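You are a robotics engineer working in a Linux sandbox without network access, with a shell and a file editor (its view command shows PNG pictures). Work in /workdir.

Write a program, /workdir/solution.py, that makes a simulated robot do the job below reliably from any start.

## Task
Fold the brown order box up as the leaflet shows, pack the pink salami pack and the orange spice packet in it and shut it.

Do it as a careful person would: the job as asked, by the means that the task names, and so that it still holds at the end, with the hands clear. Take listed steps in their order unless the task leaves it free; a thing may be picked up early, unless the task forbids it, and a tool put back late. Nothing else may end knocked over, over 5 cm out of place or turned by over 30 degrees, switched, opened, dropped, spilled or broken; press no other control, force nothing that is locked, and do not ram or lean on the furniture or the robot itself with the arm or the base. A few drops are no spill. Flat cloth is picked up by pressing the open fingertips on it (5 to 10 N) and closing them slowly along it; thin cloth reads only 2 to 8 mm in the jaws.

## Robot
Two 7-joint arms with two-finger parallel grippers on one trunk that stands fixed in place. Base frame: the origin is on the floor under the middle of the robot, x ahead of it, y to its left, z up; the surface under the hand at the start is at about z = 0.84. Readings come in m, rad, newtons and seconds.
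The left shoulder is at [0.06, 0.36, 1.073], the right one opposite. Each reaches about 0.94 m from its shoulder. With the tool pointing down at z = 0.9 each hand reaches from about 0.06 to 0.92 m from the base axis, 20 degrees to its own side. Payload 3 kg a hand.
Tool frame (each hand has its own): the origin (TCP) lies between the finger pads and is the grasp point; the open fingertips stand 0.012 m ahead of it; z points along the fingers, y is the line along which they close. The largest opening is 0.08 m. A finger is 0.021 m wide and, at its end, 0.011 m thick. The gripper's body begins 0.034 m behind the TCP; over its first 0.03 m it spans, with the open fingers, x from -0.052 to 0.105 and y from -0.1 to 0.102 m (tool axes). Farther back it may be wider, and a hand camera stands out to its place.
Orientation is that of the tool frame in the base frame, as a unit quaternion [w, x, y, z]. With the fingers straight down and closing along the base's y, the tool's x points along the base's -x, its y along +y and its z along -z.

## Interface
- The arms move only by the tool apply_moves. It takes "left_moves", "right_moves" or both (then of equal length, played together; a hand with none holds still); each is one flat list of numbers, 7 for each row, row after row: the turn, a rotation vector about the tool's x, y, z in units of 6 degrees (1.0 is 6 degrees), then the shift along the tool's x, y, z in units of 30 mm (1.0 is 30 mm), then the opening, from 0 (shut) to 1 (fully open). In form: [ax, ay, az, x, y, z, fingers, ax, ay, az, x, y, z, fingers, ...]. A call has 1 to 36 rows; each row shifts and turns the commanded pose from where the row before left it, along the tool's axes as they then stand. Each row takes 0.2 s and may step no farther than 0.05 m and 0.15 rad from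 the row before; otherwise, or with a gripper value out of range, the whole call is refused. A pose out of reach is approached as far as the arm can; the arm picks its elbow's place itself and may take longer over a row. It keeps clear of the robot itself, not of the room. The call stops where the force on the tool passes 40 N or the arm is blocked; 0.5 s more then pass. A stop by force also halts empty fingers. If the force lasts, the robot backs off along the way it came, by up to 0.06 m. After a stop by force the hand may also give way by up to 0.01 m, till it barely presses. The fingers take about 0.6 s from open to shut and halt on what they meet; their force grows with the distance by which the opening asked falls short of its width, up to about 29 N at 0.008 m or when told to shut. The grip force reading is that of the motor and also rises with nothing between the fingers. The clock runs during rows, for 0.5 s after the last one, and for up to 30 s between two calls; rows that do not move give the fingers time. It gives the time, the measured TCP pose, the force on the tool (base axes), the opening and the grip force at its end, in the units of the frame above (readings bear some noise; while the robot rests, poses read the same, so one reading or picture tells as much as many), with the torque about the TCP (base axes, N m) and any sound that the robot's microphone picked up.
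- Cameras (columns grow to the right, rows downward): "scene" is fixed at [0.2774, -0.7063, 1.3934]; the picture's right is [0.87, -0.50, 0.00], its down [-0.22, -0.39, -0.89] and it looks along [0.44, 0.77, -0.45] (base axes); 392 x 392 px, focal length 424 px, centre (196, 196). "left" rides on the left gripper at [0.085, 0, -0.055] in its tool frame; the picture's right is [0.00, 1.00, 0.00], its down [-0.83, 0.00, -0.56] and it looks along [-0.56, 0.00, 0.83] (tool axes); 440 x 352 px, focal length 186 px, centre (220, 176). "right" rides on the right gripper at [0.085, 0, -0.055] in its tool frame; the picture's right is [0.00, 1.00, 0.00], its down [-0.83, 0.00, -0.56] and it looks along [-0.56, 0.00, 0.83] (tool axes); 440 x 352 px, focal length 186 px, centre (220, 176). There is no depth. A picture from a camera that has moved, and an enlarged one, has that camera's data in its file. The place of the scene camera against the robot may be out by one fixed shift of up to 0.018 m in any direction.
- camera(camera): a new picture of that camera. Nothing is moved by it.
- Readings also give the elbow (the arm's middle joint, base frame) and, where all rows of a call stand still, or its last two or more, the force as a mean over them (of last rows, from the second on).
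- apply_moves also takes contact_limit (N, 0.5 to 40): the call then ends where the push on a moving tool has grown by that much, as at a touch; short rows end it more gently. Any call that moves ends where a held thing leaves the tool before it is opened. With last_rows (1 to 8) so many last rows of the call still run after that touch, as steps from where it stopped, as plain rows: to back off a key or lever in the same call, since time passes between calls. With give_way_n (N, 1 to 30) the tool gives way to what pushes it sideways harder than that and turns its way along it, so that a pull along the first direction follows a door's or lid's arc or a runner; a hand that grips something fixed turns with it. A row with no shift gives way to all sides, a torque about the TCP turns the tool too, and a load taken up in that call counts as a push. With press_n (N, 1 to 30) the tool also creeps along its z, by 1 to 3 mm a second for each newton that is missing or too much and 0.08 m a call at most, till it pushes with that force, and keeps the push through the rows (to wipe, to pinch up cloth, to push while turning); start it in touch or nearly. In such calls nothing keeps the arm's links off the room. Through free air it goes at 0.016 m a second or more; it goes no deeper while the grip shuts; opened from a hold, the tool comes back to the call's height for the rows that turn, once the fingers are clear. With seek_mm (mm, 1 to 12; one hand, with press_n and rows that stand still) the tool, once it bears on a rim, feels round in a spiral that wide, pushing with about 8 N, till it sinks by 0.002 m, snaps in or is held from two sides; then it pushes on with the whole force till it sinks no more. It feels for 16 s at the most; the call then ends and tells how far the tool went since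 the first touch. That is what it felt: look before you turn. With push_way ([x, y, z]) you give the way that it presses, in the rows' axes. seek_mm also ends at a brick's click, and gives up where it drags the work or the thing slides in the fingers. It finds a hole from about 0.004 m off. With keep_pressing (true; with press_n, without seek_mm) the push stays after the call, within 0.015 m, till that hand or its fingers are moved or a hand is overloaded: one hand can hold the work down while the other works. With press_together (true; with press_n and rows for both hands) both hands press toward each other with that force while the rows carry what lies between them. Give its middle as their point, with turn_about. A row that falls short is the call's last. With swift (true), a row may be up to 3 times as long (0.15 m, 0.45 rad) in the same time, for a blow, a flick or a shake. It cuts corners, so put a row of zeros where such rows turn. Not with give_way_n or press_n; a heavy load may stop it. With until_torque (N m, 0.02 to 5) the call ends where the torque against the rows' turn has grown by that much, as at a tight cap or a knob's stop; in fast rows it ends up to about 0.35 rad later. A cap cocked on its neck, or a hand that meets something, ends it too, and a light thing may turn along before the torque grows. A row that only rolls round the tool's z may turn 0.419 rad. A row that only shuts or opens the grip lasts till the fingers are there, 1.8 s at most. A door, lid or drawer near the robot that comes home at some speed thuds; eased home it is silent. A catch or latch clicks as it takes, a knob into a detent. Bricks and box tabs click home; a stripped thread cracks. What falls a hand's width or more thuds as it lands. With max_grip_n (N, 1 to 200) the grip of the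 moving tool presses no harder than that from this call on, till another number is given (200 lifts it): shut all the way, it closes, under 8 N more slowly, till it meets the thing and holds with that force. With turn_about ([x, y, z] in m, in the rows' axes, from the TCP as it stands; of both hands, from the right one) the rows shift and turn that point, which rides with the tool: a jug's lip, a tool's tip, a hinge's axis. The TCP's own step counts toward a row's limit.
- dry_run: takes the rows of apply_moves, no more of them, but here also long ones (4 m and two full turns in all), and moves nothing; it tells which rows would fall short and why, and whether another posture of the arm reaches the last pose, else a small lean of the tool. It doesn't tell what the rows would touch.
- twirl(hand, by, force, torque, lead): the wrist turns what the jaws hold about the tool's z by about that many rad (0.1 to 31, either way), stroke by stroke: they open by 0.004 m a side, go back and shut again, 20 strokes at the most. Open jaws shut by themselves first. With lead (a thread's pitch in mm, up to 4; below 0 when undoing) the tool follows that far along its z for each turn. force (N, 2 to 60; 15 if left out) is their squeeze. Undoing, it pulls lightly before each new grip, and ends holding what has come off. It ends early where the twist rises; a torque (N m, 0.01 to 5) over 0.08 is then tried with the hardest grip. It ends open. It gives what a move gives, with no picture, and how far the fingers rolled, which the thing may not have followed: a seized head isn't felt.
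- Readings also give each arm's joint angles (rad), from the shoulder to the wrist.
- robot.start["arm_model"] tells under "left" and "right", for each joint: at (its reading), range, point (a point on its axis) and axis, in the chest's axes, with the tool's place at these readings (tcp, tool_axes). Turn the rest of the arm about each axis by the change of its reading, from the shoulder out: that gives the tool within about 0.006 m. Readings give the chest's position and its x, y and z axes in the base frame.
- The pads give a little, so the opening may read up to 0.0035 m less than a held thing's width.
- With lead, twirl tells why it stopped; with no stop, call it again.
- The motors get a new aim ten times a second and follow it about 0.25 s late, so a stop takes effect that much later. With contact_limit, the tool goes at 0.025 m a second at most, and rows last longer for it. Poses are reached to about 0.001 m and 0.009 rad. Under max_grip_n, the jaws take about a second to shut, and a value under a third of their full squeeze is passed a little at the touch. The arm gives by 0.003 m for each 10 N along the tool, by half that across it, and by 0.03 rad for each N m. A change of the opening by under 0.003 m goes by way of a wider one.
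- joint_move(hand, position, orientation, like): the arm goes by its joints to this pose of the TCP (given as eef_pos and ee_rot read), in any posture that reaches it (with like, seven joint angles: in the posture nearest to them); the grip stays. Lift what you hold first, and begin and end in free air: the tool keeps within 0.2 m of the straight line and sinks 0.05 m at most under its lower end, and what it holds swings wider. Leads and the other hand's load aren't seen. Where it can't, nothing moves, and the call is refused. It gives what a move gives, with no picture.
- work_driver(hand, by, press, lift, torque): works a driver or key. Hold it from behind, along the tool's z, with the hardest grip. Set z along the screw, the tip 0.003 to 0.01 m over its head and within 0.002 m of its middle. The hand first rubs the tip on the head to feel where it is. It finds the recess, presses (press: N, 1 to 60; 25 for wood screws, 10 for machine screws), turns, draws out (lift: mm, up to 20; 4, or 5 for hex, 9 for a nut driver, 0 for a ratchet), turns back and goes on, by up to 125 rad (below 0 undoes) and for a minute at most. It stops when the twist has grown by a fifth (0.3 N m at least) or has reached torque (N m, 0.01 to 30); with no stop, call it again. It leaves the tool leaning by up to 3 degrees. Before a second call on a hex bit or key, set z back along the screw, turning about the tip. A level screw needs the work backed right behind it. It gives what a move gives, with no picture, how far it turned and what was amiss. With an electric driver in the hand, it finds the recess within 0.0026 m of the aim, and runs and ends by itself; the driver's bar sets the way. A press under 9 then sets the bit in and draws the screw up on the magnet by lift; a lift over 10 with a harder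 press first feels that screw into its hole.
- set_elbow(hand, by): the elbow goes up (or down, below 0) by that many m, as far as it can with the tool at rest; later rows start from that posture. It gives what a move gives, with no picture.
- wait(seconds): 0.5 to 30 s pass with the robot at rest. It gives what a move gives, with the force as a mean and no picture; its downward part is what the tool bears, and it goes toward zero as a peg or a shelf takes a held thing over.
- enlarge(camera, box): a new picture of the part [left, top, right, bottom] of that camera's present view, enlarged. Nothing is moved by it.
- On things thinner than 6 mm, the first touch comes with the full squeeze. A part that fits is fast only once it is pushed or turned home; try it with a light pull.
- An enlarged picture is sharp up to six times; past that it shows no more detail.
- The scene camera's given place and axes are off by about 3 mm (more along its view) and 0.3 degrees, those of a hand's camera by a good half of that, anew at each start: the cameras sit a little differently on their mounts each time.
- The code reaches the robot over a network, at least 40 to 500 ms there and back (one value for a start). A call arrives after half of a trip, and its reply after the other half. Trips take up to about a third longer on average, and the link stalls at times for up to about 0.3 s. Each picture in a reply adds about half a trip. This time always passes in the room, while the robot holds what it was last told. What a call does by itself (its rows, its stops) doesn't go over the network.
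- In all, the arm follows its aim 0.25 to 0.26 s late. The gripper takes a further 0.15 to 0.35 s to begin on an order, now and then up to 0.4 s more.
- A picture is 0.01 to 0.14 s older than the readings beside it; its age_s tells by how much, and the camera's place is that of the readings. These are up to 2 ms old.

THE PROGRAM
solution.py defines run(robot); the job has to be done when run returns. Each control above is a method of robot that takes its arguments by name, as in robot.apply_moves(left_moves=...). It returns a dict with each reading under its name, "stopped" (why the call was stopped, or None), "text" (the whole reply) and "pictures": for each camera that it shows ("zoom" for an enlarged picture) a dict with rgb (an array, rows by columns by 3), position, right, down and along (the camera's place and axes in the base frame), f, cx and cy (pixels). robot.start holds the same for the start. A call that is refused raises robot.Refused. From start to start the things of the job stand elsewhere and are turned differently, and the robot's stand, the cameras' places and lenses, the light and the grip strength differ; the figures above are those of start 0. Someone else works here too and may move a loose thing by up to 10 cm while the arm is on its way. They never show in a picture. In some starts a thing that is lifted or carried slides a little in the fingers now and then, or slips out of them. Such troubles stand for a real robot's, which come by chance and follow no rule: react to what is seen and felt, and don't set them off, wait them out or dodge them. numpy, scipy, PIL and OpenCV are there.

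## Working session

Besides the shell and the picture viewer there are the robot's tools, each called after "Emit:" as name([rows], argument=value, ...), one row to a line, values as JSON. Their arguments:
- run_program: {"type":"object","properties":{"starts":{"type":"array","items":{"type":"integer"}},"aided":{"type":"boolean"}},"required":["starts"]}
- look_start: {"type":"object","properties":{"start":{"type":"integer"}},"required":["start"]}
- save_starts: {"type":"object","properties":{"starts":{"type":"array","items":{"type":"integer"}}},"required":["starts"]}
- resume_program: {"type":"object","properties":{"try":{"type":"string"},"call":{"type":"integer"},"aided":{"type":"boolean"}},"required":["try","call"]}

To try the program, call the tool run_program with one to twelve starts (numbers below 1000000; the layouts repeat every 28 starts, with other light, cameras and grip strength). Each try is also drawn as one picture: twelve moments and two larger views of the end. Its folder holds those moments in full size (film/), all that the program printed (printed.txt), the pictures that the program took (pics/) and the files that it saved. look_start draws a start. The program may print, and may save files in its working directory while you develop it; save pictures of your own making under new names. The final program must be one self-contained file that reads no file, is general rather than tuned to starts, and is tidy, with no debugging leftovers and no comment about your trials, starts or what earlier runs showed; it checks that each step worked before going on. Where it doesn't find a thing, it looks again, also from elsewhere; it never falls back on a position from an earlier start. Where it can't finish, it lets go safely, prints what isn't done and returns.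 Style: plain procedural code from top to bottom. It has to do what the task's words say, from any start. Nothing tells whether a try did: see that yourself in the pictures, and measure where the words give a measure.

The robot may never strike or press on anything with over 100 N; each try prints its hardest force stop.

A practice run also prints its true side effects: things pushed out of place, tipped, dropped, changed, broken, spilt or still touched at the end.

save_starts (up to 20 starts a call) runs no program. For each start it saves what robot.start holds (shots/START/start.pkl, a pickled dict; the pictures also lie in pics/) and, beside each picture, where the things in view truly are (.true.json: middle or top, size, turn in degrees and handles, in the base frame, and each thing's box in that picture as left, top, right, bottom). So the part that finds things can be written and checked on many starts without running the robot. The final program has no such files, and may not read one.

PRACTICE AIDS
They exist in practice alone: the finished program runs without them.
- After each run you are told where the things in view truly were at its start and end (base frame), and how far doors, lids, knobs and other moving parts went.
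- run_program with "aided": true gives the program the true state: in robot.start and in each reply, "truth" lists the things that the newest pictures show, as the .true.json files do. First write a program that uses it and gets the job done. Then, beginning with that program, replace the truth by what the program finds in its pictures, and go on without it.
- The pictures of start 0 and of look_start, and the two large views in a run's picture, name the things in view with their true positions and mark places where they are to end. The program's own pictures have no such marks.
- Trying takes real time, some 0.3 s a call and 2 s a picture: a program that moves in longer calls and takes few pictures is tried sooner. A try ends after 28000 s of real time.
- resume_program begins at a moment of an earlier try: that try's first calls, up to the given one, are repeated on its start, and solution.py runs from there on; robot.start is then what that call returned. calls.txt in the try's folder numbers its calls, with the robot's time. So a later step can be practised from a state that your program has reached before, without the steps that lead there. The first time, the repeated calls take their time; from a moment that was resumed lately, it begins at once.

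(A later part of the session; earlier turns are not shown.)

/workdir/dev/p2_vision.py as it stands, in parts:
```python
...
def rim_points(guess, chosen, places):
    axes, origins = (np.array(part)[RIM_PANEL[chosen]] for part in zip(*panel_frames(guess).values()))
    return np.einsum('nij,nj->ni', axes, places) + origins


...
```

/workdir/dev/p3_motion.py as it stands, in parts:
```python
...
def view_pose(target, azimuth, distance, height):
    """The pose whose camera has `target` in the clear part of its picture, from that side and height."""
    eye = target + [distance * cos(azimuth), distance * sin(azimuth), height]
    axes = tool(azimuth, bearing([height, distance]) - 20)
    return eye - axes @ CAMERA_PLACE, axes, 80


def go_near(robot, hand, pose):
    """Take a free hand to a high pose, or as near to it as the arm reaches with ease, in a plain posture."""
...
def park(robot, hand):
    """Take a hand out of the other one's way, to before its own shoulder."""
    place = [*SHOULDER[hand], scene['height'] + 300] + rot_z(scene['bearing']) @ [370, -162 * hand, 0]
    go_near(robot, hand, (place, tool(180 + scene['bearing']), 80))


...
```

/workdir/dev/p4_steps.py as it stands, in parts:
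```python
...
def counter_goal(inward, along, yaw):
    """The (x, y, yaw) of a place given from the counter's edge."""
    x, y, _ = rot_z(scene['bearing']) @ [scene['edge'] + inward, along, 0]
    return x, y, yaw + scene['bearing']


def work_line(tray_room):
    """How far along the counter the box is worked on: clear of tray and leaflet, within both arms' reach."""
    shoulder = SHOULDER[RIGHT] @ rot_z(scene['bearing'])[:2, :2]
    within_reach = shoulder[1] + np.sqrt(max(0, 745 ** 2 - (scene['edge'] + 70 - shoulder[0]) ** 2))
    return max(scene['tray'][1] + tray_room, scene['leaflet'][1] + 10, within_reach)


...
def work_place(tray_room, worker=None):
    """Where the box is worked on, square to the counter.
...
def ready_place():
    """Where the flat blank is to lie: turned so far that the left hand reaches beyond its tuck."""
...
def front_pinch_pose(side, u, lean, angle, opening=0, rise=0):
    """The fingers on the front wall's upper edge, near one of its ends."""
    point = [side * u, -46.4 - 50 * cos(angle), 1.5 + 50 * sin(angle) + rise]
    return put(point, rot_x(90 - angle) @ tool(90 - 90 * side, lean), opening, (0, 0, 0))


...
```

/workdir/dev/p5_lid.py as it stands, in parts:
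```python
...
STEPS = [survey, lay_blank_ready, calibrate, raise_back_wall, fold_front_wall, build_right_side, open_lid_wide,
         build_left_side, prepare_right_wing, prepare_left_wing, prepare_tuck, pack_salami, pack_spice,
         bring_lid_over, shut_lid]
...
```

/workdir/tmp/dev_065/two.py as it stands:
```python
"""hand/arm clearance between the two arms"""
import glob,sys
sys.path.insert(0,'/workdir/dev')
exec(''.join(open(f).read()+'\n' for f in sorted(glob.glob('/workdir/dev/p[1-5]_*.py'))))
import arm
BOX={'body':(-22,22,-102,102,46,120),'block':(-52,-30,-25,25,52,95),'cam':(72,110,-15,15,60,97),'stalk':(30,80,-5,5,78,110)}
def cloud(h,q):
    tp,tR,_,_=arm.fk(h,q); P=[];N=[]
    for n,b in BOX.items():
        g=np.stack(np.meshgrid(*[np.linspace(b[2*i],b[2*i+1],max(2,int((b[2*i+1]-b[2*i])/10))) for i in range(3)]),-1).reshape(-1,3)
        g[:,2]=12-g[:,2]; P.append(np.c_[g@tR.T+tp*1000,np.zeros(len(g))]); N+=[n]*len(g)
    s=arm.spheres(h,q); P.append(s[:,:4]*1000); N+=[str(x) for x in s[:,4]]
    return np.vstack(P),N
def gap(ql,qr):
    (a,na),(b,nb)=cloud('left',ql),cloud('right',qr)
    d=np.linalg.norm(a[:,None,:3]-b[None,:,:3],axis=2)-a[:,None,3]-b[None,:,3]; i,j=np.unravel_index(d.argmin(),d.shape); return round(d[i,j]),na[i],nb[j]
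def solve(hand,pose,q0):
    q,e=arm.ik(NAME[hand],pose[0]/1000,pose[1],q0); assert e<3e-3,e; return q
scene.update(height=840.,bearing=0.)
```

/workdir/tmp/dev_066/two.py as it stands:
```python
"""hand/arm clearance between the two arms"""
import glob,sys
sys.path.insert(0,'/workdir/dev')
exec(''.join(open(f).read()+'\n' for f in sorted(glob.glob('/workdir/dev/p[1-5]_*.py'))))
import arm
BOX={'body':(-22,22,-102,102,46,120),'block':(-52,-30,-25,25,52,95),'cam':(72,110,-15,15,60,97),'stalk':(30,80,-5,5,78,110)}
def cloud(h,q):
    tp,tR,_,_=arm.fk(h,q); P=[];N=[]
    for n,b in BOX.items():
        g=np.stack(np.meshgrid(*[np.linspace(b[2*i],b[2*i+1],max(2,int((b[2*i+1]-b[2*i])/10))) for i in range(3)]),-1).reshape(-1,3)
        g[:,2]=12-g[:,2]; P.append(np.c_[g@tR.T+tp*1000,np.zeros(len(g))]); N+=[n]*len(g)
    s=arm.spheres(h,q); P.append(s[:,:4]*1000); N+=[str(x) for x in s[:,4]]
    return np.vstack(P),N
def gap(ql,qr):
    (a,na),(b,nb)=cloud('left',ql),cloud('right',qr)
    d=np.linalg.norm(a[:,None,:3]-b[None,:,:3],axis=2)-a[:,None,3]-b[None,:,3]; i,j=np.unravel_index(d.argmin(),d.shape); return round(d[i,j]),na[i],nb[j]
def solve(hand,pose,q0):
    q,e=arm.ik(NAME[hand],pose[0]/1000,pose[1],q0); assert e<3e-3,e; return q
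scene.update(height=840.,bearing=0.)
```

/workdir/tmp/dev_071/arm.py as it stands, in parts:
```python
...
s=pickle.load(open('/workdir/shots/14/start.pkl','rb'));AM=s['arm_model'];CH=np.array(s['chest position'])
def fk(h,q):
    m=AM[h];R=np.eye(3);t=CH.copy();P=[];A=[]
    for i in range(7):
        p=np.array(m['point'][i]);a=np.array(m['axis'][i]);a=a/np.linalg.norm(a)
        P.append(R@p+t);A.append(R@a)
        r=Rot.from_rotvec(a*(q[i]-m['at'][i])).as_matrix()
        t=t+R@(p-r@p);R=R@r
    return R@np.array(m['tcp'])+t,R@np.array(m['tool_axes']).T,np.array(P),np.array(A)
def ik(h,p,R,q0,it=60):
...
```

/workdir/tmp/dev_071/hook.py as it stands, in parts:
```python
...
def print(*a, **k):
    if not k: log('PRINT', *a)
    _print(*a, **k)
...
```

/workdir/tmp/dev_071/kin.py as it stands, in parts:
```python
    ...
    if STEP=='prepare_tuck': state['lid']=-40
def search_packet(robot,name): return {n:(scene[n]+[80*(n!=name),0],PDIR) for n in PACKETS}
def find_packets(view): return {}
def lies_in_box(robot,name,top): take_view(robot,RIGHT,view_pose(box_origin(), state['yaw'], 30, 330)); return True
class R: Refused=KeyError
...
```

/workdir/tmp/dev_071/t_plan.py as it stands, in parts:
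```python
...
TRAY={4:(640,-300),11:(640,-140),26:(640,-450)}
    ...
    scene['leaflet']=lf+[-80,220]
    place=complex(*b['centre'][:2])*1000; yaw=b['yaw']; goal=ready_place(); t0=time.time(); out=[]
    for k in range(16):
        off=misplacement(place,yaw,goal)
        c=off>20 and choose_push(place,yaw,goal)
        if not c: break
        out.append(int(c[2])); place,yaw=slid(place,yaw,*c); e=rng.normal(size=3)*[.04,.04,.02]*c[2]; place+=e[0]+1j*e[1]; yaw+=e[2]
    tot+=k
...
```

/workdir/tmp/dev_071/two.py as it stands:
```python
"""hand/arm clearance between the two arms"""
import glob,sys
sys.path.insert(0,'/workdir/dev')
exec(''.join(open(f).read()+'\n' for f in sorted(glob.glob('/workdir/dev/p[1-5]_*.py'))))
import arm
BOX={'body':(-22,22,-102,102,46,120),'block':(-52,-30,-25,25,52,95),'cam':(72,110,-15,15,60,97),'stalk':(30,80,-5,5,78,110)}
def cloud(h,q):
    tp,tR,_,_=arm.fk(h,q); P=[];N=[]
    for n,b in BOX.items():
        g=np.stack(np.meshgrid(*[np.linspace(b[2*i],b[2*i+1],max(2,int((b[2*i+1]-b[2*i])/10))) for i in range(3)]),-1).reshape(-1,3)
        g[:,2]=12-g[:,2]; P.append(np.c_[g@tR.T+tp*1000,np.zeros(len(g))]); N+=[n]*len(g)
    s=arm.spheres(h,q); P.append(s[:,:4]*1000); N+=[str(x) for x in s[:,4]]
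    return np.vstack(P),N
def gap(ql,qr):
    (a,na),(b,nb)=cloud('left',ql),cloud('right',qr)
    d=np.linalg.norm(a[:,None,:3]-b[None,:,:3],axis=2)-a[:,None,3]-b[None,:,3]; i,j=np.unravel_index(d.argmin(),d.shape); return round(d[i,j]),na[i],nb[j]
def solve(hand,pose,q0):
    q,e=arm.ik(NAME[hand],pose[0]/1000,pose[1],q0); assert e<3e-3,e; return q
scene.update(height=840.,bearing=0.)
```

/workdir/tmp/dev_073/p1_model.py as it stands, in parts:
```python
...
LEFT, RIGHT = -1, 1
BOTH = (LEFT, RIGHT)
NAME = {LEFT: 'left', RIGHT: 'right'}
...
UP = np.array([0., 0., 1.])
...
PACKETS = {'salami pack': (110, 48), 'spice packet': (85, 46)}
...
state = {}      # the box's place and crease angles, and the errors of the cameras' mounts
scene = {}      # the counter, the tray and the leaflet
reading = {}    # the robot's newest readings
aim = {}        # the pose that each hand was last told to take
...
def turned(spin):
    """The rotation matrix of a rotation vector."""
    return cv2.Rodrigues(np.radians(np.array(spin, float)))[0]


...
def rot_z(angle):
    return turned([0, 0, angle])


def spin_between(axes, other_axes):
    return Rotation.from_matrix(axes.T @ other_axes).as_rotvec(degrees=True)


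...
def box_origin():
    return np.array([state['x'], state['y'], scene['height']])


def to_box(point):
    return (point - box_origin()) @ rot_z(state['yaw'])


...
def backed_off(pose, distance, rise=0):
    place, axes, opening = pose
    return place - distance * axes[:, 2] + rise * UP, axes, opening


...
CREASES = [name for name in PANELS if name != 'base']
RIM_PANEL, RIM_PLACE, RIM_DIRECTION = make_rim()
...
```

```bash
cd /workdir/dev; sed -i 's/choose_push(place,yaw,goal)/choose_push(place,yaw,goal,[])/; s/out.append(int(c\[2\]))/out.append((c[0],int(c[2])))/' t_plan.py; sed -i "s/    place=complex/    if n==1: scene['leaflet']=np.array([780,55])\n    place=complex/" t_plan.py; python3 t_plan.py 1 1 1 1 1 1 0 8 | sed 's/np.complex128//g'
cat > kin1.py <<'E'
"""offline check for the slanting counter"""
exec(open('/workdir/dev/two.py').read())
import traceback,os
Q={}; REP={}
LEAF=(781,44); TRAY=np.array([624,-251]); B=45; F45=rot_z(B)
def where():
    f=[s for s in traceback.extract_stack() if s.name not in ('move','grip','push','where','goto','sink_to','swing_to','push_till_felt','<module>','go_near','take_view','look','<listcomp>','bear_down','ease_off','pinch','lift_edge')]
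    return f[-1].name if f else '?'
def leaf(P):
    p=P[:,:3]@F45; z=p[:,2]-840
    dx=(LEAF[0]+0.35*np.clip(z,0,275)-p[:,0])*0.94; dy=p[:,1]-LEAF[1]
    d=np.c_[dx,dy,z-275]; return (np.where(d.max(1)>0,np.linalg.norm(np.maximum(d,0),axis=1),d.max(1))-P[:,3]).min()
def tray(P):
    p=P[:,:3]@F45; return (np.maximum(np.abs(p[:,:2]-TRAY).max(1)-85,p[:,2]-840-22)-P[:,3]).min()
def column(P):
    d=np.hypot(P[:,0]-60,P[:,1]-360); return (np.hypot(d,np.maximum(0,P[:,2]-1073))-75-P[:,3]).min()
def goto(hand,pose,free=False):
    q,e=arm.ik(NAME[hand],pose[0]/1000,pose[1],Q[hand],25)
    if e>2e-3:
        for q0 in ([0,0.6,0.3*hand,1.3,0,1.2,q[6]],[-0.3*hand,1.0,0.9*hand,1.3,-0.8*hand,0.9,q[6]],[0.5*hand,0,0,2.6,0,2,q[6]]):
            q2,e2=arm.ik(NAME[hand],pose[0]/1000,pose[1],q0,60)
            if e2<e-1e-3: q,e=q2,e2
    Q[hand]=q
    r=REP.setdefault((STEP,where(),NAME[hand][0]+('*' if free else '')),dict(err=0,j4=9,j4x=0,j6=9,j7=9,gap=(999,'',''),leaf=999,cleaf=999,tray=999,col=999))
    lim=arm.AM[NAME[hand]]['range'][6]
    r['err']=max(r['err'],e*1000); r['j4']=min(r['j4'],q[3]); r['j4x']=max(r['j4x'],q[3]); r['j6']=min(r['j6'],q[5]); r['gap']=min(r['gap'],gap(Q[LEFT],Q[RIGHT])); r['j7']=min(r['j7'],q[6]-lim[0],lim[1]-q[6])
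    P,N=cloud(NAME[hand],q); c=np.arange(0,len(RIM_PANEL),3); C=np.c_[rim_points(state,c,RIM_PLACE[c]),np.zeros(len(c))]
    r['leaf']=min(r['leaf'],leaf(P)); r['cleaf']=min(r['cleaf'],leaf(C)); r['tray']=min(r['tray'],tray(P),tray(C)); r['col']=min(r['col'],column(P[[n not in('4.0','5.0') for n in N]]))
    if os.environ.get('V')==where(): print(STEP,NAME[hand][0],np.round(to_box(pose[0]+12*pose[1][:,2])),np.round(q,1),'e%.0f'%(e*1000),gap(Q[LEFT],Q[RIGHT]),'leaf %.0f'%leaf(P))
    reading[hand].update(place=pose[0].copy(),axes=pose[1],opening=pose[2],joints=q)
def move(robot,hand,*poses,slack=12,**k):
    for pose in poses:
        a=aim[hand]; spin=spin_between(a[1],pose[1]); n=int(np.ceil(max(1,np.linalg.norm(pose[0]-a[0])/50,np.linalg.norm(spin)/15)))
        for t in np.linspace(0,1,n+1)[1:]: goto(hand,(a[0]+(pose[0]-a[0])*t,a[1]@turned(spin*t),pose[2]),slack>50)
        aim[hand]=pose
    reading[hand]['force']=np.zeros(3)
    return 'contact_limit' in k and 0
def swing_to(robot,hand,pose,posture):
    Q[hand]=arm.ik(NAME[hand],pose[0]/1000,pose[1],posture,80)[0]; goto(hand,pose); aim[hand]=pose
def push_till_felt(robot,hand,force,way,**k): reading[hand]['force']=-force*(rot_z(state['yaw'])@way)+3*UP
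def resync(hand): pass
def sink_to(robot,hand,pose): move(robot,hand,pose)
def require(c,t): pass
def take_view(robot,hand,pose=None):
    if pose is not None: go_near(robot,hand,pose)
def fit_box(views,expected):
    state.update(expected)
    if STEP=='prepare_right_wing' and expected: state['lid']=-40
    if STEP=='prepare_left_wing' and expected: state['lid']=-40
    if STEP=='prepare_tuck': state['lid']=-40
PK={'salami pack':(np.array([594.,234]),144),'spice packet':(np.array([650.,294]),135)}
def find_packets(view): return dict(PK)
def lies_in_box(robot,hand,name,top): take_view(robot,hand,view_pose(box_origin(), state['yaw']+90-90*hand, 30, 330)); return True
def fit_edges(*a): pass
def covered(v): return 1
class R: Refused=KeyError
scene.update(edge=503,tray=TRAY*1.,leaflet=np.array([780,float(os.environ.get('LY',55))]),bearing=B)
for n in PACKETS: scene[n]=PK[n][0]
state.update(dict.fromkeys(CREASES,0)); state.update(zip(('x','y','yaw'),ready_place())); print('ready',np.round(ready_place()),'work',*[np.round(work_place(240,w)) for w in (None,LEFT,RIGHT)])
for h in BOTH:
    Q[h]=np.array(arm.AM[NAME[h]]['at']); p,Rr,_,_=arm.fk(NAME[h],Q[h]); aim[h]=(p*1000,Rr,80); reading[h]=dict(place=p*1000,axes=Rr,opening=80,force=np.zeros(3),joints=Q[h])
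STEP='start'; park(R,RIGHT); park(R,LEFT)
for step in STEPS[2:]:
    STEP=step.__name__; step(R)
for k,r in REP.items():
    f='*' in k[2]; bad=[t for t,c in (('err %.0f'%r['err'],r['err']>(30 if f else 2)),('j4 %.2f'%r['j4'],r['j4']<0.8 and not f),('j4 %.2f'%r['j4x'],r['j4x']>2.9),('j6 %.2f'%r['j6'],r['j6']<0.12),('j7 %.2f'%r['j7'],r['j7']<0.15),(f"gap {r['gap']}",r['gap'][0]<35),*[(f'{n} {r[n]:.0f}',r[n]<20) for n in('leaf','cleaf','tray','col')]) if c]
    if bad: print(*k,'|',', '.join(bad))
E
time python3 kin1.py
```

```text
1 [351. 448.  -7.] pushes [((-216-24j), 60), ((-108+179j), 80), ((-128+160j), 80), ((-40+251j), 20), ((-108+179j), 125)] off 12 4.0s
1 [351. 448.  -7.] pushes [((-216-24j), 60), ((-108+179j), 125), ((-40+251j), 100), ((-72+215j), 80)] off 10 1.7s
1 [351. 448.  -7.] pushes [((-216-24j), 60), ((-108+179j), 125), ((-72+215j), 80), ((-108+179j), 100)] off 14 2.3s
1 [351. 448.  -7.] pushes [((-216-24j), 60), ((-108+179j), 100), ((-40+251j), 125), ((-72+215j), 100)] off 17 2.1s
1 [351. 448.  -7.] pushes [((-216-24j), 60), ((40+251j), 45), ((-216+24j), 100), ((-40+251j), 125)] off 19 3.4s
1 [351. 448.  -7.] pushes [((-216-24j), 60), ((-108+179j), 125), ((-128+160j), 80), ((-40+251j), 100)] off 17 1.9s
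0 [565. 245. -52.] pushes [((127.5-72j), 125), ((-160+44j), 150), ((-40+251j), 100), ((-160-44j), 30)] off 5 1.5s
8 [565. 243. -52.] pushes [((-160-44j), 150), ((128+160j), 80), ((-198-42j), 150), ((108+179j), 150), ((-72+215j), 80)] off 10 1.7s
34
ready [351. 448.  -7.] work [363. 455. -45.] [415. 484. -90.] [438. 408. -90.]
raise_back_wall fold_back_wall r | gap (24, 'body', '5.7')
raise_back_wall hold_base r | j4 0.63
raise_back_wall fold_back_wall l | err 18, j4 3.04, gap (14, 'body', '5.7')
fold_front_wall turn_up_front_wall r | err 237, j4 0.53, j6 -0.58, j7 0.00
fold_front_wall fold_front_wall l | j4 3.04, gap (30, 'body', 'block')
build_right_side carry l | tray 13
build_right_side raise_outer_wall r* | tray 13
build_right_side fold_back_ear r | tray 13
build_right_side fold_front_ear r | gap (30, 'block', 'body'), tray 13
build_right_side raise_side r | gap (30, 'block', 'body'), tray 13
build_right_side hold_back_wall_upright l | leaf 12
build_left_side fold_back_ear l | gap (31, 'body', 'block')
build_left_side fold_front_ear l | gap (18, 'body', 'block')
build_left_side raise_side l | gap (20, 'body', 'block')
build_left_side roll_side l | gap (5, 'body', 'block')
build_left_side squeeze_side l | gap (14, 'body', 'block')
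build_left_side click_home l | gap (14, 'body', 'block')
build_left_side seat_side_wall l | gap (12, 'body', 'block')
build_left_side release l | gap (13, 'body', 'block')
build_left_side release r | gap (19, 'body', 'block')
prepare_right_wing carry l | j4 2.91
prepare_right_wing fold_wing r | gap (-3, '5.7', '5.7')
prepare_right_wing release l | j4 2.96
prepare_left_wing fold_wing l | j4 3.03, gap (18, 'cam', 'body')
prepare_tuck fold_tuck l | j6 0.03
prepare_tuck release r | col 11
pack_salami pack l | j4 2.95
pack_spice pack l | j4 2.95
bring_lid_over push_lid_over l | j4 2.96
real	0m59.131s
user	0m45.263s
sys	0m12.871s
```

```bash
cd /workdir/dev; sed -i "s/if os.environ.get('V')==where():/if where() in os.environ.get('V','').split(','):/" kin1.py; (V=fold_back_wall,turn_up_front_wall,fold_front_wall,fold_wing,hold_base,carry python3 kin1.py > ../tmp/k1.txt &) ; sed -i 's/^def lies_in_box(robot,name,top)/def lies_in_box(robot,hand,name,top)/; s/^def search_packet(robot,name)/def search_packet(robot,hand,name)/' kin.py; python3 kin.py 503 -150 70 | cut -c1-150; sleep 8; grep -E "^raise_back_wall" ../tmp/k1.txt | awk 'NR%3==0' | head -60
```

```text
ready [565. 180. -52.] work [578. 190. -90.] [578. 180. -90.]
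build_left_side fold_front_ear l err 0 j4 2.37 j6 0.52 (18, 'body', 'block') leaf 185
build_left_side raise_side l err 0 j4 2.35 j6 0.66 (20, 'body', 'block') leaf 187
build_left_side roll_side l err 0 j4 1.94 j6 0.57 (5, 'body', 'block') leaf 172
build_left_side squeeze_side l err 0 j4 2.35 j6 0.57 (14, 'body', 'block') leaf 180
build_left_side click_home l err 0 j4 2.35 j6 0.57 (14, 'body', 'block') leaf 180
build_left_side ease_off l err 0 j4 2.35 j6 0.56 (13, 'body', 'block') leaf 180
build_left_side seat_side_wall l err 0 j4 2.35 j6 0.56 (12, 'body', 'block') leaf 180
build_left_side release l err 0 j4 2.34 j6 0.56 (13, 'body', 'block') leaf 180
build_left_side ease_off r err 0 j4 1.97 j6 0.31 (19, 'body', 'block') leaf 148
build_left_side release r err 0 j4 1.97 j6 0.31 (19, 'body', 'block') leaf 148
prepare_right_wing fold_wing r err 0 j4 1.44 j6 0.40 (17, 'body', 'cam') leaf 36
prepare_left_wing fold_wing l err 0 j4 1.81 j6 0.42 (18, 'cam', 'body') leaf 127
raise_back_wall r [ 143. -505.  272.] [-0.2 -0.4  0.8  2.2  0.3  1.2 -0.6] e0 (492, '4.0', '4.0') leaf 537
raise_back_wall r [ 121. -364.  256.] [-0.2 -0.   1.1  2.   0.1  1.1 -0.3] e0 (391, 'body', 'body') leaf 445
raise_back_wall r [  98. -224.  241.] [ 0.2  0.5  1.   1.6 -0.4  1.1 -0.1] e0 (284, 'body', 'body') leaf 341
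raise_back_wall r [ 60. -20. 150.] [ 0.6  1.1  1.   1.  -0.9  1.  -0. ] e0 (208, 'body', 'body') leaf 190
raise_back_wall r [-30.   8.  34.] [ 0.8  1.3  0.9  1.  -1.   0.8  0.1] e0 (185, 'body', '7.0') leaf 183
raise_back_wall r [-30.   8.  20.] [ 0.8  1.3  0.9  1.  -1.   0.8  0.1] e0 (100, 'body', 'block') leaf 178
raise_back_wall r [60.  8. 34.] [ 0.8  1.4  1.   0.7 -0.9  0.9 -0.1] e0 (127, 'body', 'body') leaf 131
raise_back_wall l [-128.  182.  155.] [-0.2 -0.9 -0.9  2.8 -0.6  1.1 -0.5] e0 (139, 'body', 'body') leaf 273
raise_back_wall l [-149.  127.  271.] [-0.2 -1.3 -0.7  2.7 -0.5  1.4 -0.8] e0 (216, 'body', '5.7') leaf 324
raise_back_wall l [-143.  111.  309.] [-0.1 -1.3 -0.7  2.6 -0.4  1.6 -0.9] e0 (235, 'body', '7.0') leaf 316
raise_back_wall l [-84. 177. 192.] [ 0.1 -0.8 -1.   2.6 -0.4  1.3 -0.8] e0 (174, 'body', 'body') leaf 234
raise_back_wall l [-45. 221.  82.] [ 0.6 -0.4 -1.6  2.4 -0.3  1.  -0.8] e0 (141, 'body', 'block') leaf 175
raise_back_wall l [-45. 206.  20.] [ 0.9 -0.4 -1.8  2.5 -0.3  0.9 -0.8] e0 (110, 'body', 'block') leaf 162
raise_back_wall l [-45. 200.  54.] [ 0.7 -0.4 -1.6  2.5 -0.2  0.9 -0.8] e0 (113, 'body', 'block') leaf 167
raise_back_wall l [-45. 188.  87.] [ 0.5 -0.4 -1.4  2.5 -0.2  1.  -0.8] e0 (116, 'body', 'block') leaf 172
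raise_back_wall l [-45. 171. 117.] [ 0.3 -0.5 -1.2  2.5 -0.3  1.1 -0.7] e0 (117, 'body', 'block') leaf 177
raise_back_wall l [-45. 149. 144.] [ 0.2 -0.6 -1.   2.6 -0.3  1.2 -0.6] e0 (118, 'body', '7.0') leaf 181
raise_back_wall l [-45. 127. 165.] [ 0.2 -0.7 -1.   2.6 -0.3  1.2 -0.6] e0 (109, 'body', '7.0') leaf 188
raise_back_wall l [-45. 107. 179.] [ 0.2 -0.7 -0.9  2.6 -0.3  1.3 -0.5] e0 (99, 'body', '7.0') leaf 196
raise_back_wall l [-45.  85. 188.] [ 0.1 -0.8 -0.8  2.6 -0.3  1.3 -0.5] e0 (86, 'body', '7.0') leaf 205
raise_back_wall l [-45.  52. 194.] [ 0.1 -0.9 -0.7  2.7 -0.2  1.3 -0.4] e0 (66, 'body', '7.0') leaf 216
raise_back_wall l [-45.  25. 183.] [ 0.  -1.  -0.4  2.9 -0.4  1.2 -0.2] e0 (34, 'body', '5.7') leaf 235
raise_back_wall r [60. -2. 40.] [ 0.7  1.3  1.   0.8 -0.9  0.9 -0.1] e0 (24, 'body', '5.7') leaf 140
raise_back_wall r [150. -76.  94.] [ 0.4  1.2  1.   1.2 -0.9  0.9 -0.1] e0 (72, 'body', 'body') leaf 160
raise_back_wall r [ 210. -162.  150.] [ 0.1  1.   1.1  1.4 -0.9  0.9 -0.2] e0 (147, 'body', 'body') leaf 208
raise_back_wall l [-45. -21. 171.] [ 0.3 -1.1 -0.2  3.  -0.8  1.3  0.4] e16 (124, 'body', 'body') leaf 283
raise_back_wall l [-45. -50. 158.] [ 0.4 -1.  -0.1  3.  -0.8  1.3  0.6] e17 (102, 'block', 'body') leaf 306
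raise_back_wall l [-45. -80. 134.] [ 0.5 -0.7  0.1  3.  -0.8  1.4  0.8] e0 (77, '7.0', '5.7') leaf 336
raise_back_wall l [-45. -99. 115.] [ 0.6 -0.6  0.1  3.  -0.7  1.3  0.9] e0 (80, '7.0', '5.7') leaf 347
raise_back_wall l [ -45. -105.  107.] [ 0.6 -0.5  0.2  3.  -0.7  1.3  1. ] e0 (85, '7.0', '5.7') leaf 350
raise_back_wall l [-45. -75. 140.] [ 0.5 -0.8 -0.1  3.  -0.8  1.3  0.7] e12 (85, '7.0', '5.7') leaf 320
raise_back_wall l [-45. -37. 166.] [ 0.5 -1.1 -0.3  3.  -0.8  1.4  0.4] e3 (121, 'block', 'body') leaf 284
raise_back_wall l [-45.   7. 182.] [ 0.4 -1.2 -0.6  3.  -0.8  1.4  0.2] e0 (143, 'body', 'body') leaf 250
raise_back_wall l [-45.  53. 186.] [ 0.4 -1.2 -0.8  2.8 -0.7  1.4 -0. ] e0 (176, 'body', 'body') leaf 225
raise_back_wall l [-45.  69. 185.] [ 0.4 -1.2 -1.   2.7 -0.8  1.5 -0.4] e0 (247, 'body', 'body') leaf 197
```

```bash
cd /workdir/dev; cat > k2.py <<'E'
src=open('/workdir/dev/kin1.py').read(); exec(src[:src.index("STEP='start'")])
rng=np.random.default_rng(1); lim=np.array(arm.AM['right']['range'])
for lean in (12,28):
    state.update(zip(('x','y','yaw'),counter_goal(53,work_line(340)+5,-90)))
    wall=lambda a: front_pinch_pose(RIGHT,62,lean,a)
    path=[backed_off(wall(0),45,120),backed_off(wall(0),45,60),backed_off(wall(0),45),wall(0)]+[wall(a) for a in range(7,99,7)]+[wall(86)]
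    seen=[]
    for k in range(40):
        q,e=arm.ik('right',path[0][0]/1000,path[0][1],rng.uniform(lim[:,0],lim[:,1])*[.6,.8,.6,1,1,1,1],100)
        if e>1e-3 or any(np.abs(q-s).max()<0.5 for s in seen): continue
        seen.append(q); q0=q; E=0; m=9
        for p in path:
            q,e=arm.ik('right',p[0]/1000,p[1],q,40); E=max(E,e); m=min(m,(q-lim[:,0]).min(),(lim[:,1]-q).min())
        if E<5e-3: print(lean,np.round(q0,2).tolist(),'->',np.round(q,2).tolist(),'err %.0f margin %.2f'%(E*1000,m))
E
python3 k2.py; grep -E "^fold_front_wall l" ../tmp/k1.txt | awk '$0 ~ / 3\. | 2\.9 /' | head -20;  grep -E "^prepare_(right|left)_wing" ../tmp/k1.txt | awk 'NR%3==0' | head -70
```

```text
ready [351. 448.  -7.] work [363. 455. -45.] [415. 484. -90.] [438. 408. -90.]
fold_front_wall l [ -42. -105.  144.] [-0.6 -0.7  0.   2.9  0.1  0.9 -0.9] e0 (124, 'body', 'body') leaf 208
fold_front_wall l [ -20. -126.  110.] [ 2.   0.9 -2.4  3.   0.7  1.  -1. ] e0 (87, 'body', 'body') leaf 227
fold_front_wall l [ -20. -121.   66.] [ 1.9  0.8 -2.2  3.   0.8  0.9 -1.1] e1 (69, 'body', 'body') leaf 209
fold_front_wall l [ -20. -115.   22.] [ 1.8  0.6 -2.1  3.   0.9  0.6 -1.1] e0 (54, 'body', 'body') leaf 191
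fold_front_wall l [ -20. -101.   22.] [ 1.8  0.5 -2.1  3.   0.9  0.6 -1.1] e0 (54, 'body', 'body') leaf 179
fold_front_wall l [-20. -99.  26.] [ 1.8  0.6 -2.1  3.   0.9  0.6 -1.1] e0 (55, 'body', 'body') leaf 178
fold_front_wall l [-20. -97.  29.] [ 1.8  0.6 -2.1  3.   0.9  0.7 -1.1] e0 (55, 'body', 'body') leaf 177
fold_front_wall l [-20. -94.  33.] [ 1.8  0.6 -2.1  3.   0.9  0.7 -1.1] e0 (56, 'body', 'body') leaf 176
fold_front_wall l [-20. -92.  36.] [ 1.8  0.6 -2.1  3.   0.9  0.7 -1.1] e0 (54, 'body', 'block') leaf 174
fold_front_wall l [-20. -88.  39.] [ 1.8  0.6 -2.1  3.   0.9  0.7 -1.1] e0 (51, 'body', 'block') leaf 173
fold_front_wall l [-20. -85.  42.] [ 1.8  0.6 -2.1  3.   0.9  0.7 -1.1] e0 (48, 'body', 'block') leaf 170
fold_front_wall l [-20. -81.  44.] [ 1.8  0.6 -2.1  2.9  0.9  0.7 -1.1] e0 (46, 'body', 'block') leaf 168
fold_front_wall l [-20. -78.  46.] [ 1.8  0.6 -2.1  2.9  0.8  0.7 -1.1] e0 (43, 'body', 'block') leaf 165
fold_front_wall l [-20. -74.  48.] [ 1.8  0.6 -2.1  2.9  0.8  0.7 -1. ] e0 (41, 'body', 'block') leaf 163
fold_front_wall l [-20. -70.  49.] [ 1.8  0.6 -2.1  2.9  0.8  0.7 -1. ] e0 (39, 'body', 'block') leaf 159
fold_front_wall l [-20. -65.  51.] [ 1.8  0.6 -2.1  2.9  0.8  0.7 -1. ] e0 (37, 'body', 'block') leaf 156
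fold_front_wall l [-20. -61.  51.] [ 1.8  0.6 -2.1  2.9  0.8  0.7 -1. ] e0 (35, 'body', 'block') leaf 153
fold_front_wall l [-20. -57.  52.] [ 1.8  0.6 -2.   2.9  0.8  0.7 -1. ] e0 (34, 'body', 'block') leaf 149
fold_front_wall l [-20. -52.  51.] [ 1.8  0.6 -2.   2.9  0.8  0.7 -1. ] e0 (33, 'body', 'block') leaf 146
fold_front_wall l [-20. -48.  51.] [ 1.8  0.6 -2.   2.9  0.8  0.7 -1. ] e0 (32, 'body', 'block') leaf 142
prepare_right_wing r [175.  32. 302.] [ 0.4  0.3  0.6  1.6  0.1  0.9 -0.7] e0 (112, '5.5', 'body') leaf 301
prepare_right_wing r [170.  67. 163.] [ 0.2  0.6  0.8  1.8  0.5  0.3 -1.2] e0 (118, '5.7', 'body') leaf 254
prepare_right_wing r [112.  67.  73.] [ 0.4  0.8  0.6  1.6  0.4  0.2 -1.2] e0 (112, 'body', 'body') leaf 186
prepare_right_wing r [109.  63.  91.] [ 0.4  0.8  0.6  1.6  0.4  0.2 -1.2] e0 (100, '5.7', 'body') leaf 193
prepare_right_wing r [106.  59. 104.] [ 0.5  0.8  0.6  1.6  0.4  0.2 -1.1] e0 (88, '5.7', 'body') leaf 197
prepare_right_wing r [104.  62. 106.] [ 0.4  0.8  0.7  1.6  0.5  0.3 -1.2] e0 (82, '5.7', 'body') leaf 187
prepare_right_wing r [104.  68. 105.] [ 0.3  0.9  0.8  1.6  0.6  0.4 -1.1] e0 (77, '5.7', 'body') leaf 182
prepare_right_wing r [102.  70. 106.] [ 0.5  0.8  0.6  1.6  0.6  0.4 -0.6] e0 (64, '5.7', 'body') leaf 202
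prepare_right_wing r [ 98.  71. 108.] [ 0.7  0.7  0.3  1.5  0.5  0.5 -0.1] e0 (53, '5.7', 'body') leaf 217
prepare_right_wing r [ 92.  65. 112.] [1.  0.7 0.  1.4 0.3 0.6 0.3] e0 (27, '5.7', 'body') leaf 220
prepare_right_wing r [ 85.  60. 114.] [ 1.2  0.8 -0.2  1.3  0.1  0.8  0.8] e0 (19, '5.7', 'body') leaf 197
prepare_right_wing r [ 77.  57. 115.] [ 1.2  1.  -0.3  0.9  0.   1.1  1.1] e0 (1, '5.5', '5.7') leaf 167
prepare_right_wing r [ 68.  61. 122.] [ 1.1  0.8 -0.2  1.4  0.2  0.5  0.7] e0 (19, '5.7', 'body') leaf 202
prepare_right_wing r [ 20.  88. 108.] [ 1.1  1.  -0.2  0.9  0.2  0.7  0.8] e0 (4, '5.7', '5.7') leaf 148
prepare_right_wing r [ 35.  78. 121.] [ 1.1  0.9 -0.2  1.1  0.2  0.6  0.8] e0 (20, '5.7', '5.7') leaf 169
prepare_right_wing r [ 67.  42. 164.] [ 1.2  0.7 -0.2  1.4  0.2  0.6  0.8] e0 (14, '5.7', 'body') leaf 228
prepare_right_wing r [147.  12. 244.] [ 1.2  0.3 -0.2  1.8  0.1  0.6  0.8] e0 (35, '5.5', 'body') leaf 315
prepare_left_wing r [85. -7. 41.] [ 1.   0.9  0.2  1.4 -0.9  0.4  1.1] e0 (271, '4.0', '7.0') leaf 226
prepare_left_wing l [-172.   52.  213.] [-0.5 -0.7 -0.7  2.7  0.3  1.2 -1.9] e0 (202, 'body', 'body') leaf 243
prepare_left_wing l [-150.   63.   88.] [-0.2 -0.4 -1.   2.8  0.6  0.9 -2.3] e0 (150, 'body', 'body') leaf 205
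prepare_left_wing l [-110.   61.   89.] [-0.1 -0.4 -0.9  2.8  0.6  0.9 -2.2] e0 (110, 'body', 'body') leaf 169
prepare_left_wing l [-107.   58.  101.] [-0.2 -0.4 -0.9  2.8  0.6  0.9 -2.2] e0 (108, 'body', 'body') leaf 170
prepare_left_wing l [-104.   56.  106.] [-0.2 -0.5 -0.9  2.8  0.6  0.9 -2.2] e0 (105, 'body', 'body') leaf 170
prepare_left_wing l [-105.   68.  105.] [-0.  -0.2 -1.   2.6  0.7  1.2 -2.1] e0 (124, 'body', 'body') leaf 160
prepare_left_wing l [-103.   69.  106.] [-0.1 -0.3 -0.9  2.7  0.7  1.1 -1.7] e0 (111, 'body', 'body') leaf 187
prepare_left_wing l [-100.   72.  107.] [-0.2 -0.4 -0.8  2.7  0.6  0.9 -1.3] e0 (97, 'body', 'body') leaf 184
prepare_left_wing l [-94.  67. 111.] [-0.3 -0.5 -0.5  2.9  0.5  0.7 -0.9] e0 (75, 'body', 'body') leaf 189
prepare_left_wing l [-88.  62. 114.] [-0.5 -0.6 -0.2  3.   0.3  0.5 -0.5] e0 (67, 'body', 'body') leaf 186
prepare_left_wing l [-80.  58. 115.] [-0.3 -0.6 -0.5  3.  -0.5  0.5  0.4] e0 (58, 'body', 'block') leaf 181
prepare_left_wing l [-72.  59. 118.] [ 2.1  0.7 -2.5  3.   1.   0.6 -0.6] e0 (58, 'cam', 'body') leaf 184
prepare_left_wing l [-32.  76. 122.] [ 2.1  0.5 -2.6  2.9  1.1  0.7 -0.8] e0 (38, 'cam', 'body') leaf 161
prepare_left_wing l [-19.  91. 102.] [ 2.2  0.4 -2.6  2.9  1.2  0.6 -0.9] e0 (26, 'cam', 'body') leaf 138
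prepare_left_wing l [-63.  65. 131.] [ 2.1  0.6 -2.7  2.9  1.1  0.7 -0.8] e0 (68, 'cam', 'body') leaf 185
prepare_left_wing l [-120.   22.  217.] [ 1.9  1.  -2.9  2.9  0.8  1.2 -0.8] e0 (107, '4.0', '4.0') leaf 268
prepare_right_wing fold_wing r | gap (-3, '5.7', '5.7')
```

```bash
cd /workdir; grep -A14 "== fold_front_wall" runs/073_start47/log.txt | cut -c1-150; grep -E "fold_wing.* R " runs/073_start47/log.txt | cut -c1-120
```

```text
== fold_front_wall call 95 t=177.9 real 288s
 96 turn_up_front_wall:950 R 177,28,348.5 F0,0,0 w39.8 q0.0,0.1,0.6,1.7,0.3,1.2,-1.1 | 
 97 swing_to:511 R 69,-129,121.9 F1,1,-1 w39.8 q0.7,0.4,0.5,2.3,-2.2,1.5,1.1 | 
 98 turn_up_front_wall:952 R 70,-127,2.7 F0,-0,0 w39.8 q0.8,0.7,0.5,2.2,-2.3,1.6,1.2 | 
 99 turn_up_front_wall:953 R 58,-84,0.7 F1,-1,0 w39.8 q0.7,0.8,0.4,2.1,-2.3,1.6,1.2 | 
 100 pinch:545 R 58,-84,1.1 F-0,-0,1 w2.7 q0.7,0.8,0.4,2.1,-2.3,1.6,1.2 | 
 101 turn_up_front_wall:956 R 57,-50,41.3 F-1,1,5 w2.7 q-0.0,0.8,0.9,1.9,-0.8,0.7,-0.2 | 
 102 carry:554 R 56,-52,41.3 F-1,-2,8 w2.7 q-0.0,0.8,0.9,1.8,-0.8,0.7,-0.3 | 
 103 turn_up_front_wall:958 R 57,-70,33.3 F-1,0,6 w2.7 q0.3,0.6,0.6,2.0,-1.6,0.5,0.5 | 
 104 turn_up_front_wall:959 R 57,-71,33.5 F-0,0,0 w40.0 q0.3,0.6,0.6,2.0,-1.6,0.5,0.5 | 
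 105 turn_up_front_wall:960 R 66,-94,122.6 F-1,1,1 w40.0 q0.2,0.3,0.7,2.1,-1.3,0.5,0.3 | 
 106 go_near:573 L -179,19,348.1 F0,-1,-1 w79.8 q-0.0,-0.1,-0.1,1.8,0.4,1.4,-1.8 | 
 108 go_near:573 R 177,22,348.1 F0,1,-1 w79.6 q-0.4,0.3,1.1,1.6,0.0,1.2,-0.9 | 
 FIT8 lr 577,197,-90.3 FW=46 BW=63 L=7 cov0.96 mis0.10 1.3s || 
 110 fold_front_wall:974 R 145,-1,32.6 F-0,-0,1 w71.8 q-0.2,0.7,0.8,2.0,-0.2,0.4,-0.9 | 
 278 fold_wing:1271 R 152,71,76.7 F-0,0,-1 w79.9 q-0.2,0.7,0.7,1.8,0.6,0.5,-1.7 | 
 279 fold_wing:1272 R 114,73,69.0 F-0,0,-1 w79.9 q-0.1,0.8,0.7,1.7,0.5,0.5,-1.6 | 
 280 fold_wing:1273 R 105,56,104.7 F1,1,-0 w31.7 q-0.1,0.7,0.8,1.8,0.6,0.5,-1.6 | 
 281 fold_wing:1275 R 105,68,104.9 F0,0,0 w24.0 q-0.1,0.8,0.8,1.6,0.6,0.8,-1.4 | 
 283 fold_wing:1277 R 79,59,115.6 F3,1,1 w2.3 q0.9,0.6,-0.2,1.6,-0.1,0.8,0.8 | 
 284 fold_wing:1278 R 77,59,114.7 F1,0,1 w12.7 q0.9,0.6,-0.2,1.6,-0.1,0.8,0.8 | 
 285 fold_wing:1279 R 34,77,120.8 F2,1,0 w55.9 q0.6,0.6,0.1,1.6,0.2,0.5,0.3 | 
 286 fold_wing:1280 R 15,94,91.3 F3,1,2 w56.4 q0.6,0.8,0.1,1.5,0.2,0.5,0.3 | 
 287 fold_wing:1281 R 57,71,126.2 F-0,0,1 w55.7 q0.5,0.6,0.2,1.7,0.2,0.4,0.3 | 
 288 fold_wing:1282 R 68,43,162.8 F1,-1,0 w55.7 q0.5,0.4,0.2,1.8,0.2,0.5,0.3 | 
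 289 fold_wing:1283 R 149,14,242.3 F-1,0,-1 w55.7 q0.4,0.1,0.2,2.0,0.3,0.6,0.2 | 
```

```bash
cd /workdir/dev; cat > k2.py <<'E'
src=open('/workdir/dev/kin1.py').read(); exec(src[:src.index("STEP='start'")])
lim=np.array(arm.AM['right']['range'])
for lean in (12,28):
    state.update(zip(('x','y','yaw'),counter_goal(53,work_line(340)+5,-90)))
    wall=lambda a: front_pinch_pose(RIGHT,62,lean,a)
    path=[backed_off(wall(0),45,120),backed_off(wall(0),45,60),backed_off(wall(0),45),wall(0)]+[wall(a) for a in range(7,99,7)]+[wall(86)]
    for seed in ([0.91, 0.74, 0.26, 2.08, -2.06, 1.57, 1.19],[0.6,1.0,1.2,1.9,-2.4,0.8,1.2]):
        q=np.array(seed); print('lean',lean)
        for k,p in enumerate(path):
            q,e=arm.ik('right',p[0]/1000,p[1],q,80)
            if k%3==0 or k>14: print('  ',k,np.round(p[0]),np.round(q,2).tolist(),'%.0f'%(e*1000),'col %.0f'%column(cloud('right',q)[0]))
E
python3 k2.py
```

```text
ready [351. 448.  -7.] work [363. 455. -45.] [415. 484. -90.] [438. 408. -90.]
lean 12
   0 [278. 310. 962.] [1.0, 0.49, 0.34, 2.09, -2.8, 1.06, 1.23] 0 col 83
   3 [302. 348. 842.] [1.11, 0.84, 0.2, 1.82, -2.86, 1.14, 1.3] 0 col 88
   6 [305. 350. 859.] [1.05, 0.75, 0.24, 1.72, -2.69, 0.61, 1.19] 0 col 88
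   9 [311. 357. 875.] [1.14, 0.78, 0.01, 1.53, -1.99, 0.07, 0.65] 0 col 97
   12 [322. 367. 886.] [0.8, 0.82, 0.46, 1.6, -0.8, 0.34, -0.67] 0 col 110
   15 [334. 379. 891.] [0.75, 1.01, 0.67, 1.23, -0.5, 0.9, -0.97] 0 col 102
   16 [338. 384. 891.] [0.81, 1.11, 0.68, 1.0, -0.44, 1.12, -1.03] 0 col 110
   17 [343. 388. 891.] [1.06, 1.3, 0.33, 0.47, -0.07, 1.44, -1.17] 2 col 117
   18 [335. 381. 891.] [1.34, 1.73, 0.33, 0.1, -0.2, 2.02, -1.3] 388 col -41
lean 12
   0 [278. 310. 962.] [0.65, 0.59, 0.69, 2.1, -2.86, 1.11, 1.08] 2 col 83
   3 [302. 348. 842.] [1.11, 0.84, 0.2, 1.82, -2.86, 1.14, 1.3] 0 col 88
   6 [305. 350. 859.] [1.05, 0.75, 0.24, 1.72, -2.69, 0.61, 1.19] 0 col 88
   9 [311. 357. 875.] [1.14, 0.78, 0.01, 1.53, -1.99, 0.07, 0.65] 0 col 97
   12 [322. 367. 886.] [0.8, 0.82, 0.46, 1.6, -0.8, 0.34, -0.67] 0 col 110
   15 [334. 379. 891.] [0.75, 1.01, 0.67, 1.23, -0.5, 0.9, -0.97] 0 col 102
   16 [338. 384. 891.] [0.81, 1.11, 0.68, 1.0, -0.44, 1.12, -1.03] 0 col 110
   17 [343. 388. 891.] [1.06, 1.3, 0.33, 0.47, -0.07, 1.44, -1.17] 2 col 117
   18 [335. 381. 891.] [1.34, 1.73, 0.33, 0.1, -0.2, 2.02, -1.3] 388 col -41
lean 28
   0 [289. 305. 962.] [1.53, 0.47, -0.3, 2.11, -2.86, 0.99, 1.71] 97 col 131
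   3 [302. 348. 842.] [1.95, 1.06, -0.75, 1.82, -2.86, 1.03, 2.08] 13 col 110
   6 [305. 350. 859.] [1.52, 0.76, -0.31, 1.73, -2.86, 0.59, 2.06] 126 col 97
   9 [311. 357. 875.] [0.6, 0.99, 0.66, 1.46, -2.45, 0.04, 0.61] 0 col 116
   12 [322. 367. 886.] [1.31, 1.31, -0.8, 0.61, -1.8, -0.58, 1.32] 142 col 157
   15 [334. 379. 891.] [1.4, 1.25, -0.8, 0.82, -1.7, -0.58, 1.31] 201 col 127
   16 [338. 384. 891.] [1.34, 1.54, -0.91, 0.24, -2.01, -0.58, 1.94] 242 col 66
   17 [343. 388. 891.] [1.47, 1.27, -0.83, 0.97, -1.43, -0.58, 1.09] 259 col 104
   18 [335. 381. 891.] [1.28, 1.5, -1.03, 0.25, -1.93, -0.58, 1.9] 240 col 122
lean 28
   0 [289. 305. 962.] [0.98, 0.46, 0.25, 2.12, -2.86, 0.99, 1.5] 116 col 133
   3 [302. 348. 842.] [1.95, 1.06, -0.75, 1.82, -2.86, 1.03, 2.08] 13 col 110
   6 [305. 350. 859.] [1.52, 0.76, -0.31, 1.73, -2.86, 0.59, 2.06] 126 col 97
   9 [311. 357. 875.] [0.6, 0.99, 0.66, 1.46, -2.45, 0.04, 0.61] 0 col 116
   12 [322. 367. 886.] [1.31, 1.31, -0.8, 0.61, -1.8, -0.58, 1.32] 142 col 157
   15 [334. 379. 891.] [1.43, 1.32, -0.72, 0.79, -1.56, -0.58, 1.14] 194 col 60
   16 [338. 384. 891.] [1.3, 1.5, -0.96, 0.27, -2.0, -0.58, 1.96] 252 col 103
   17 [343. 388. 891.] [1.46, 1.34, -0.77, 0.75, -1.72, -0.58, 1.41] 250 col 49
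   18 [335. 381. 891.] [1.35, 1.45, -0.88, 0.39, -2.01, -0.58, 1.81] 220 col 95
```

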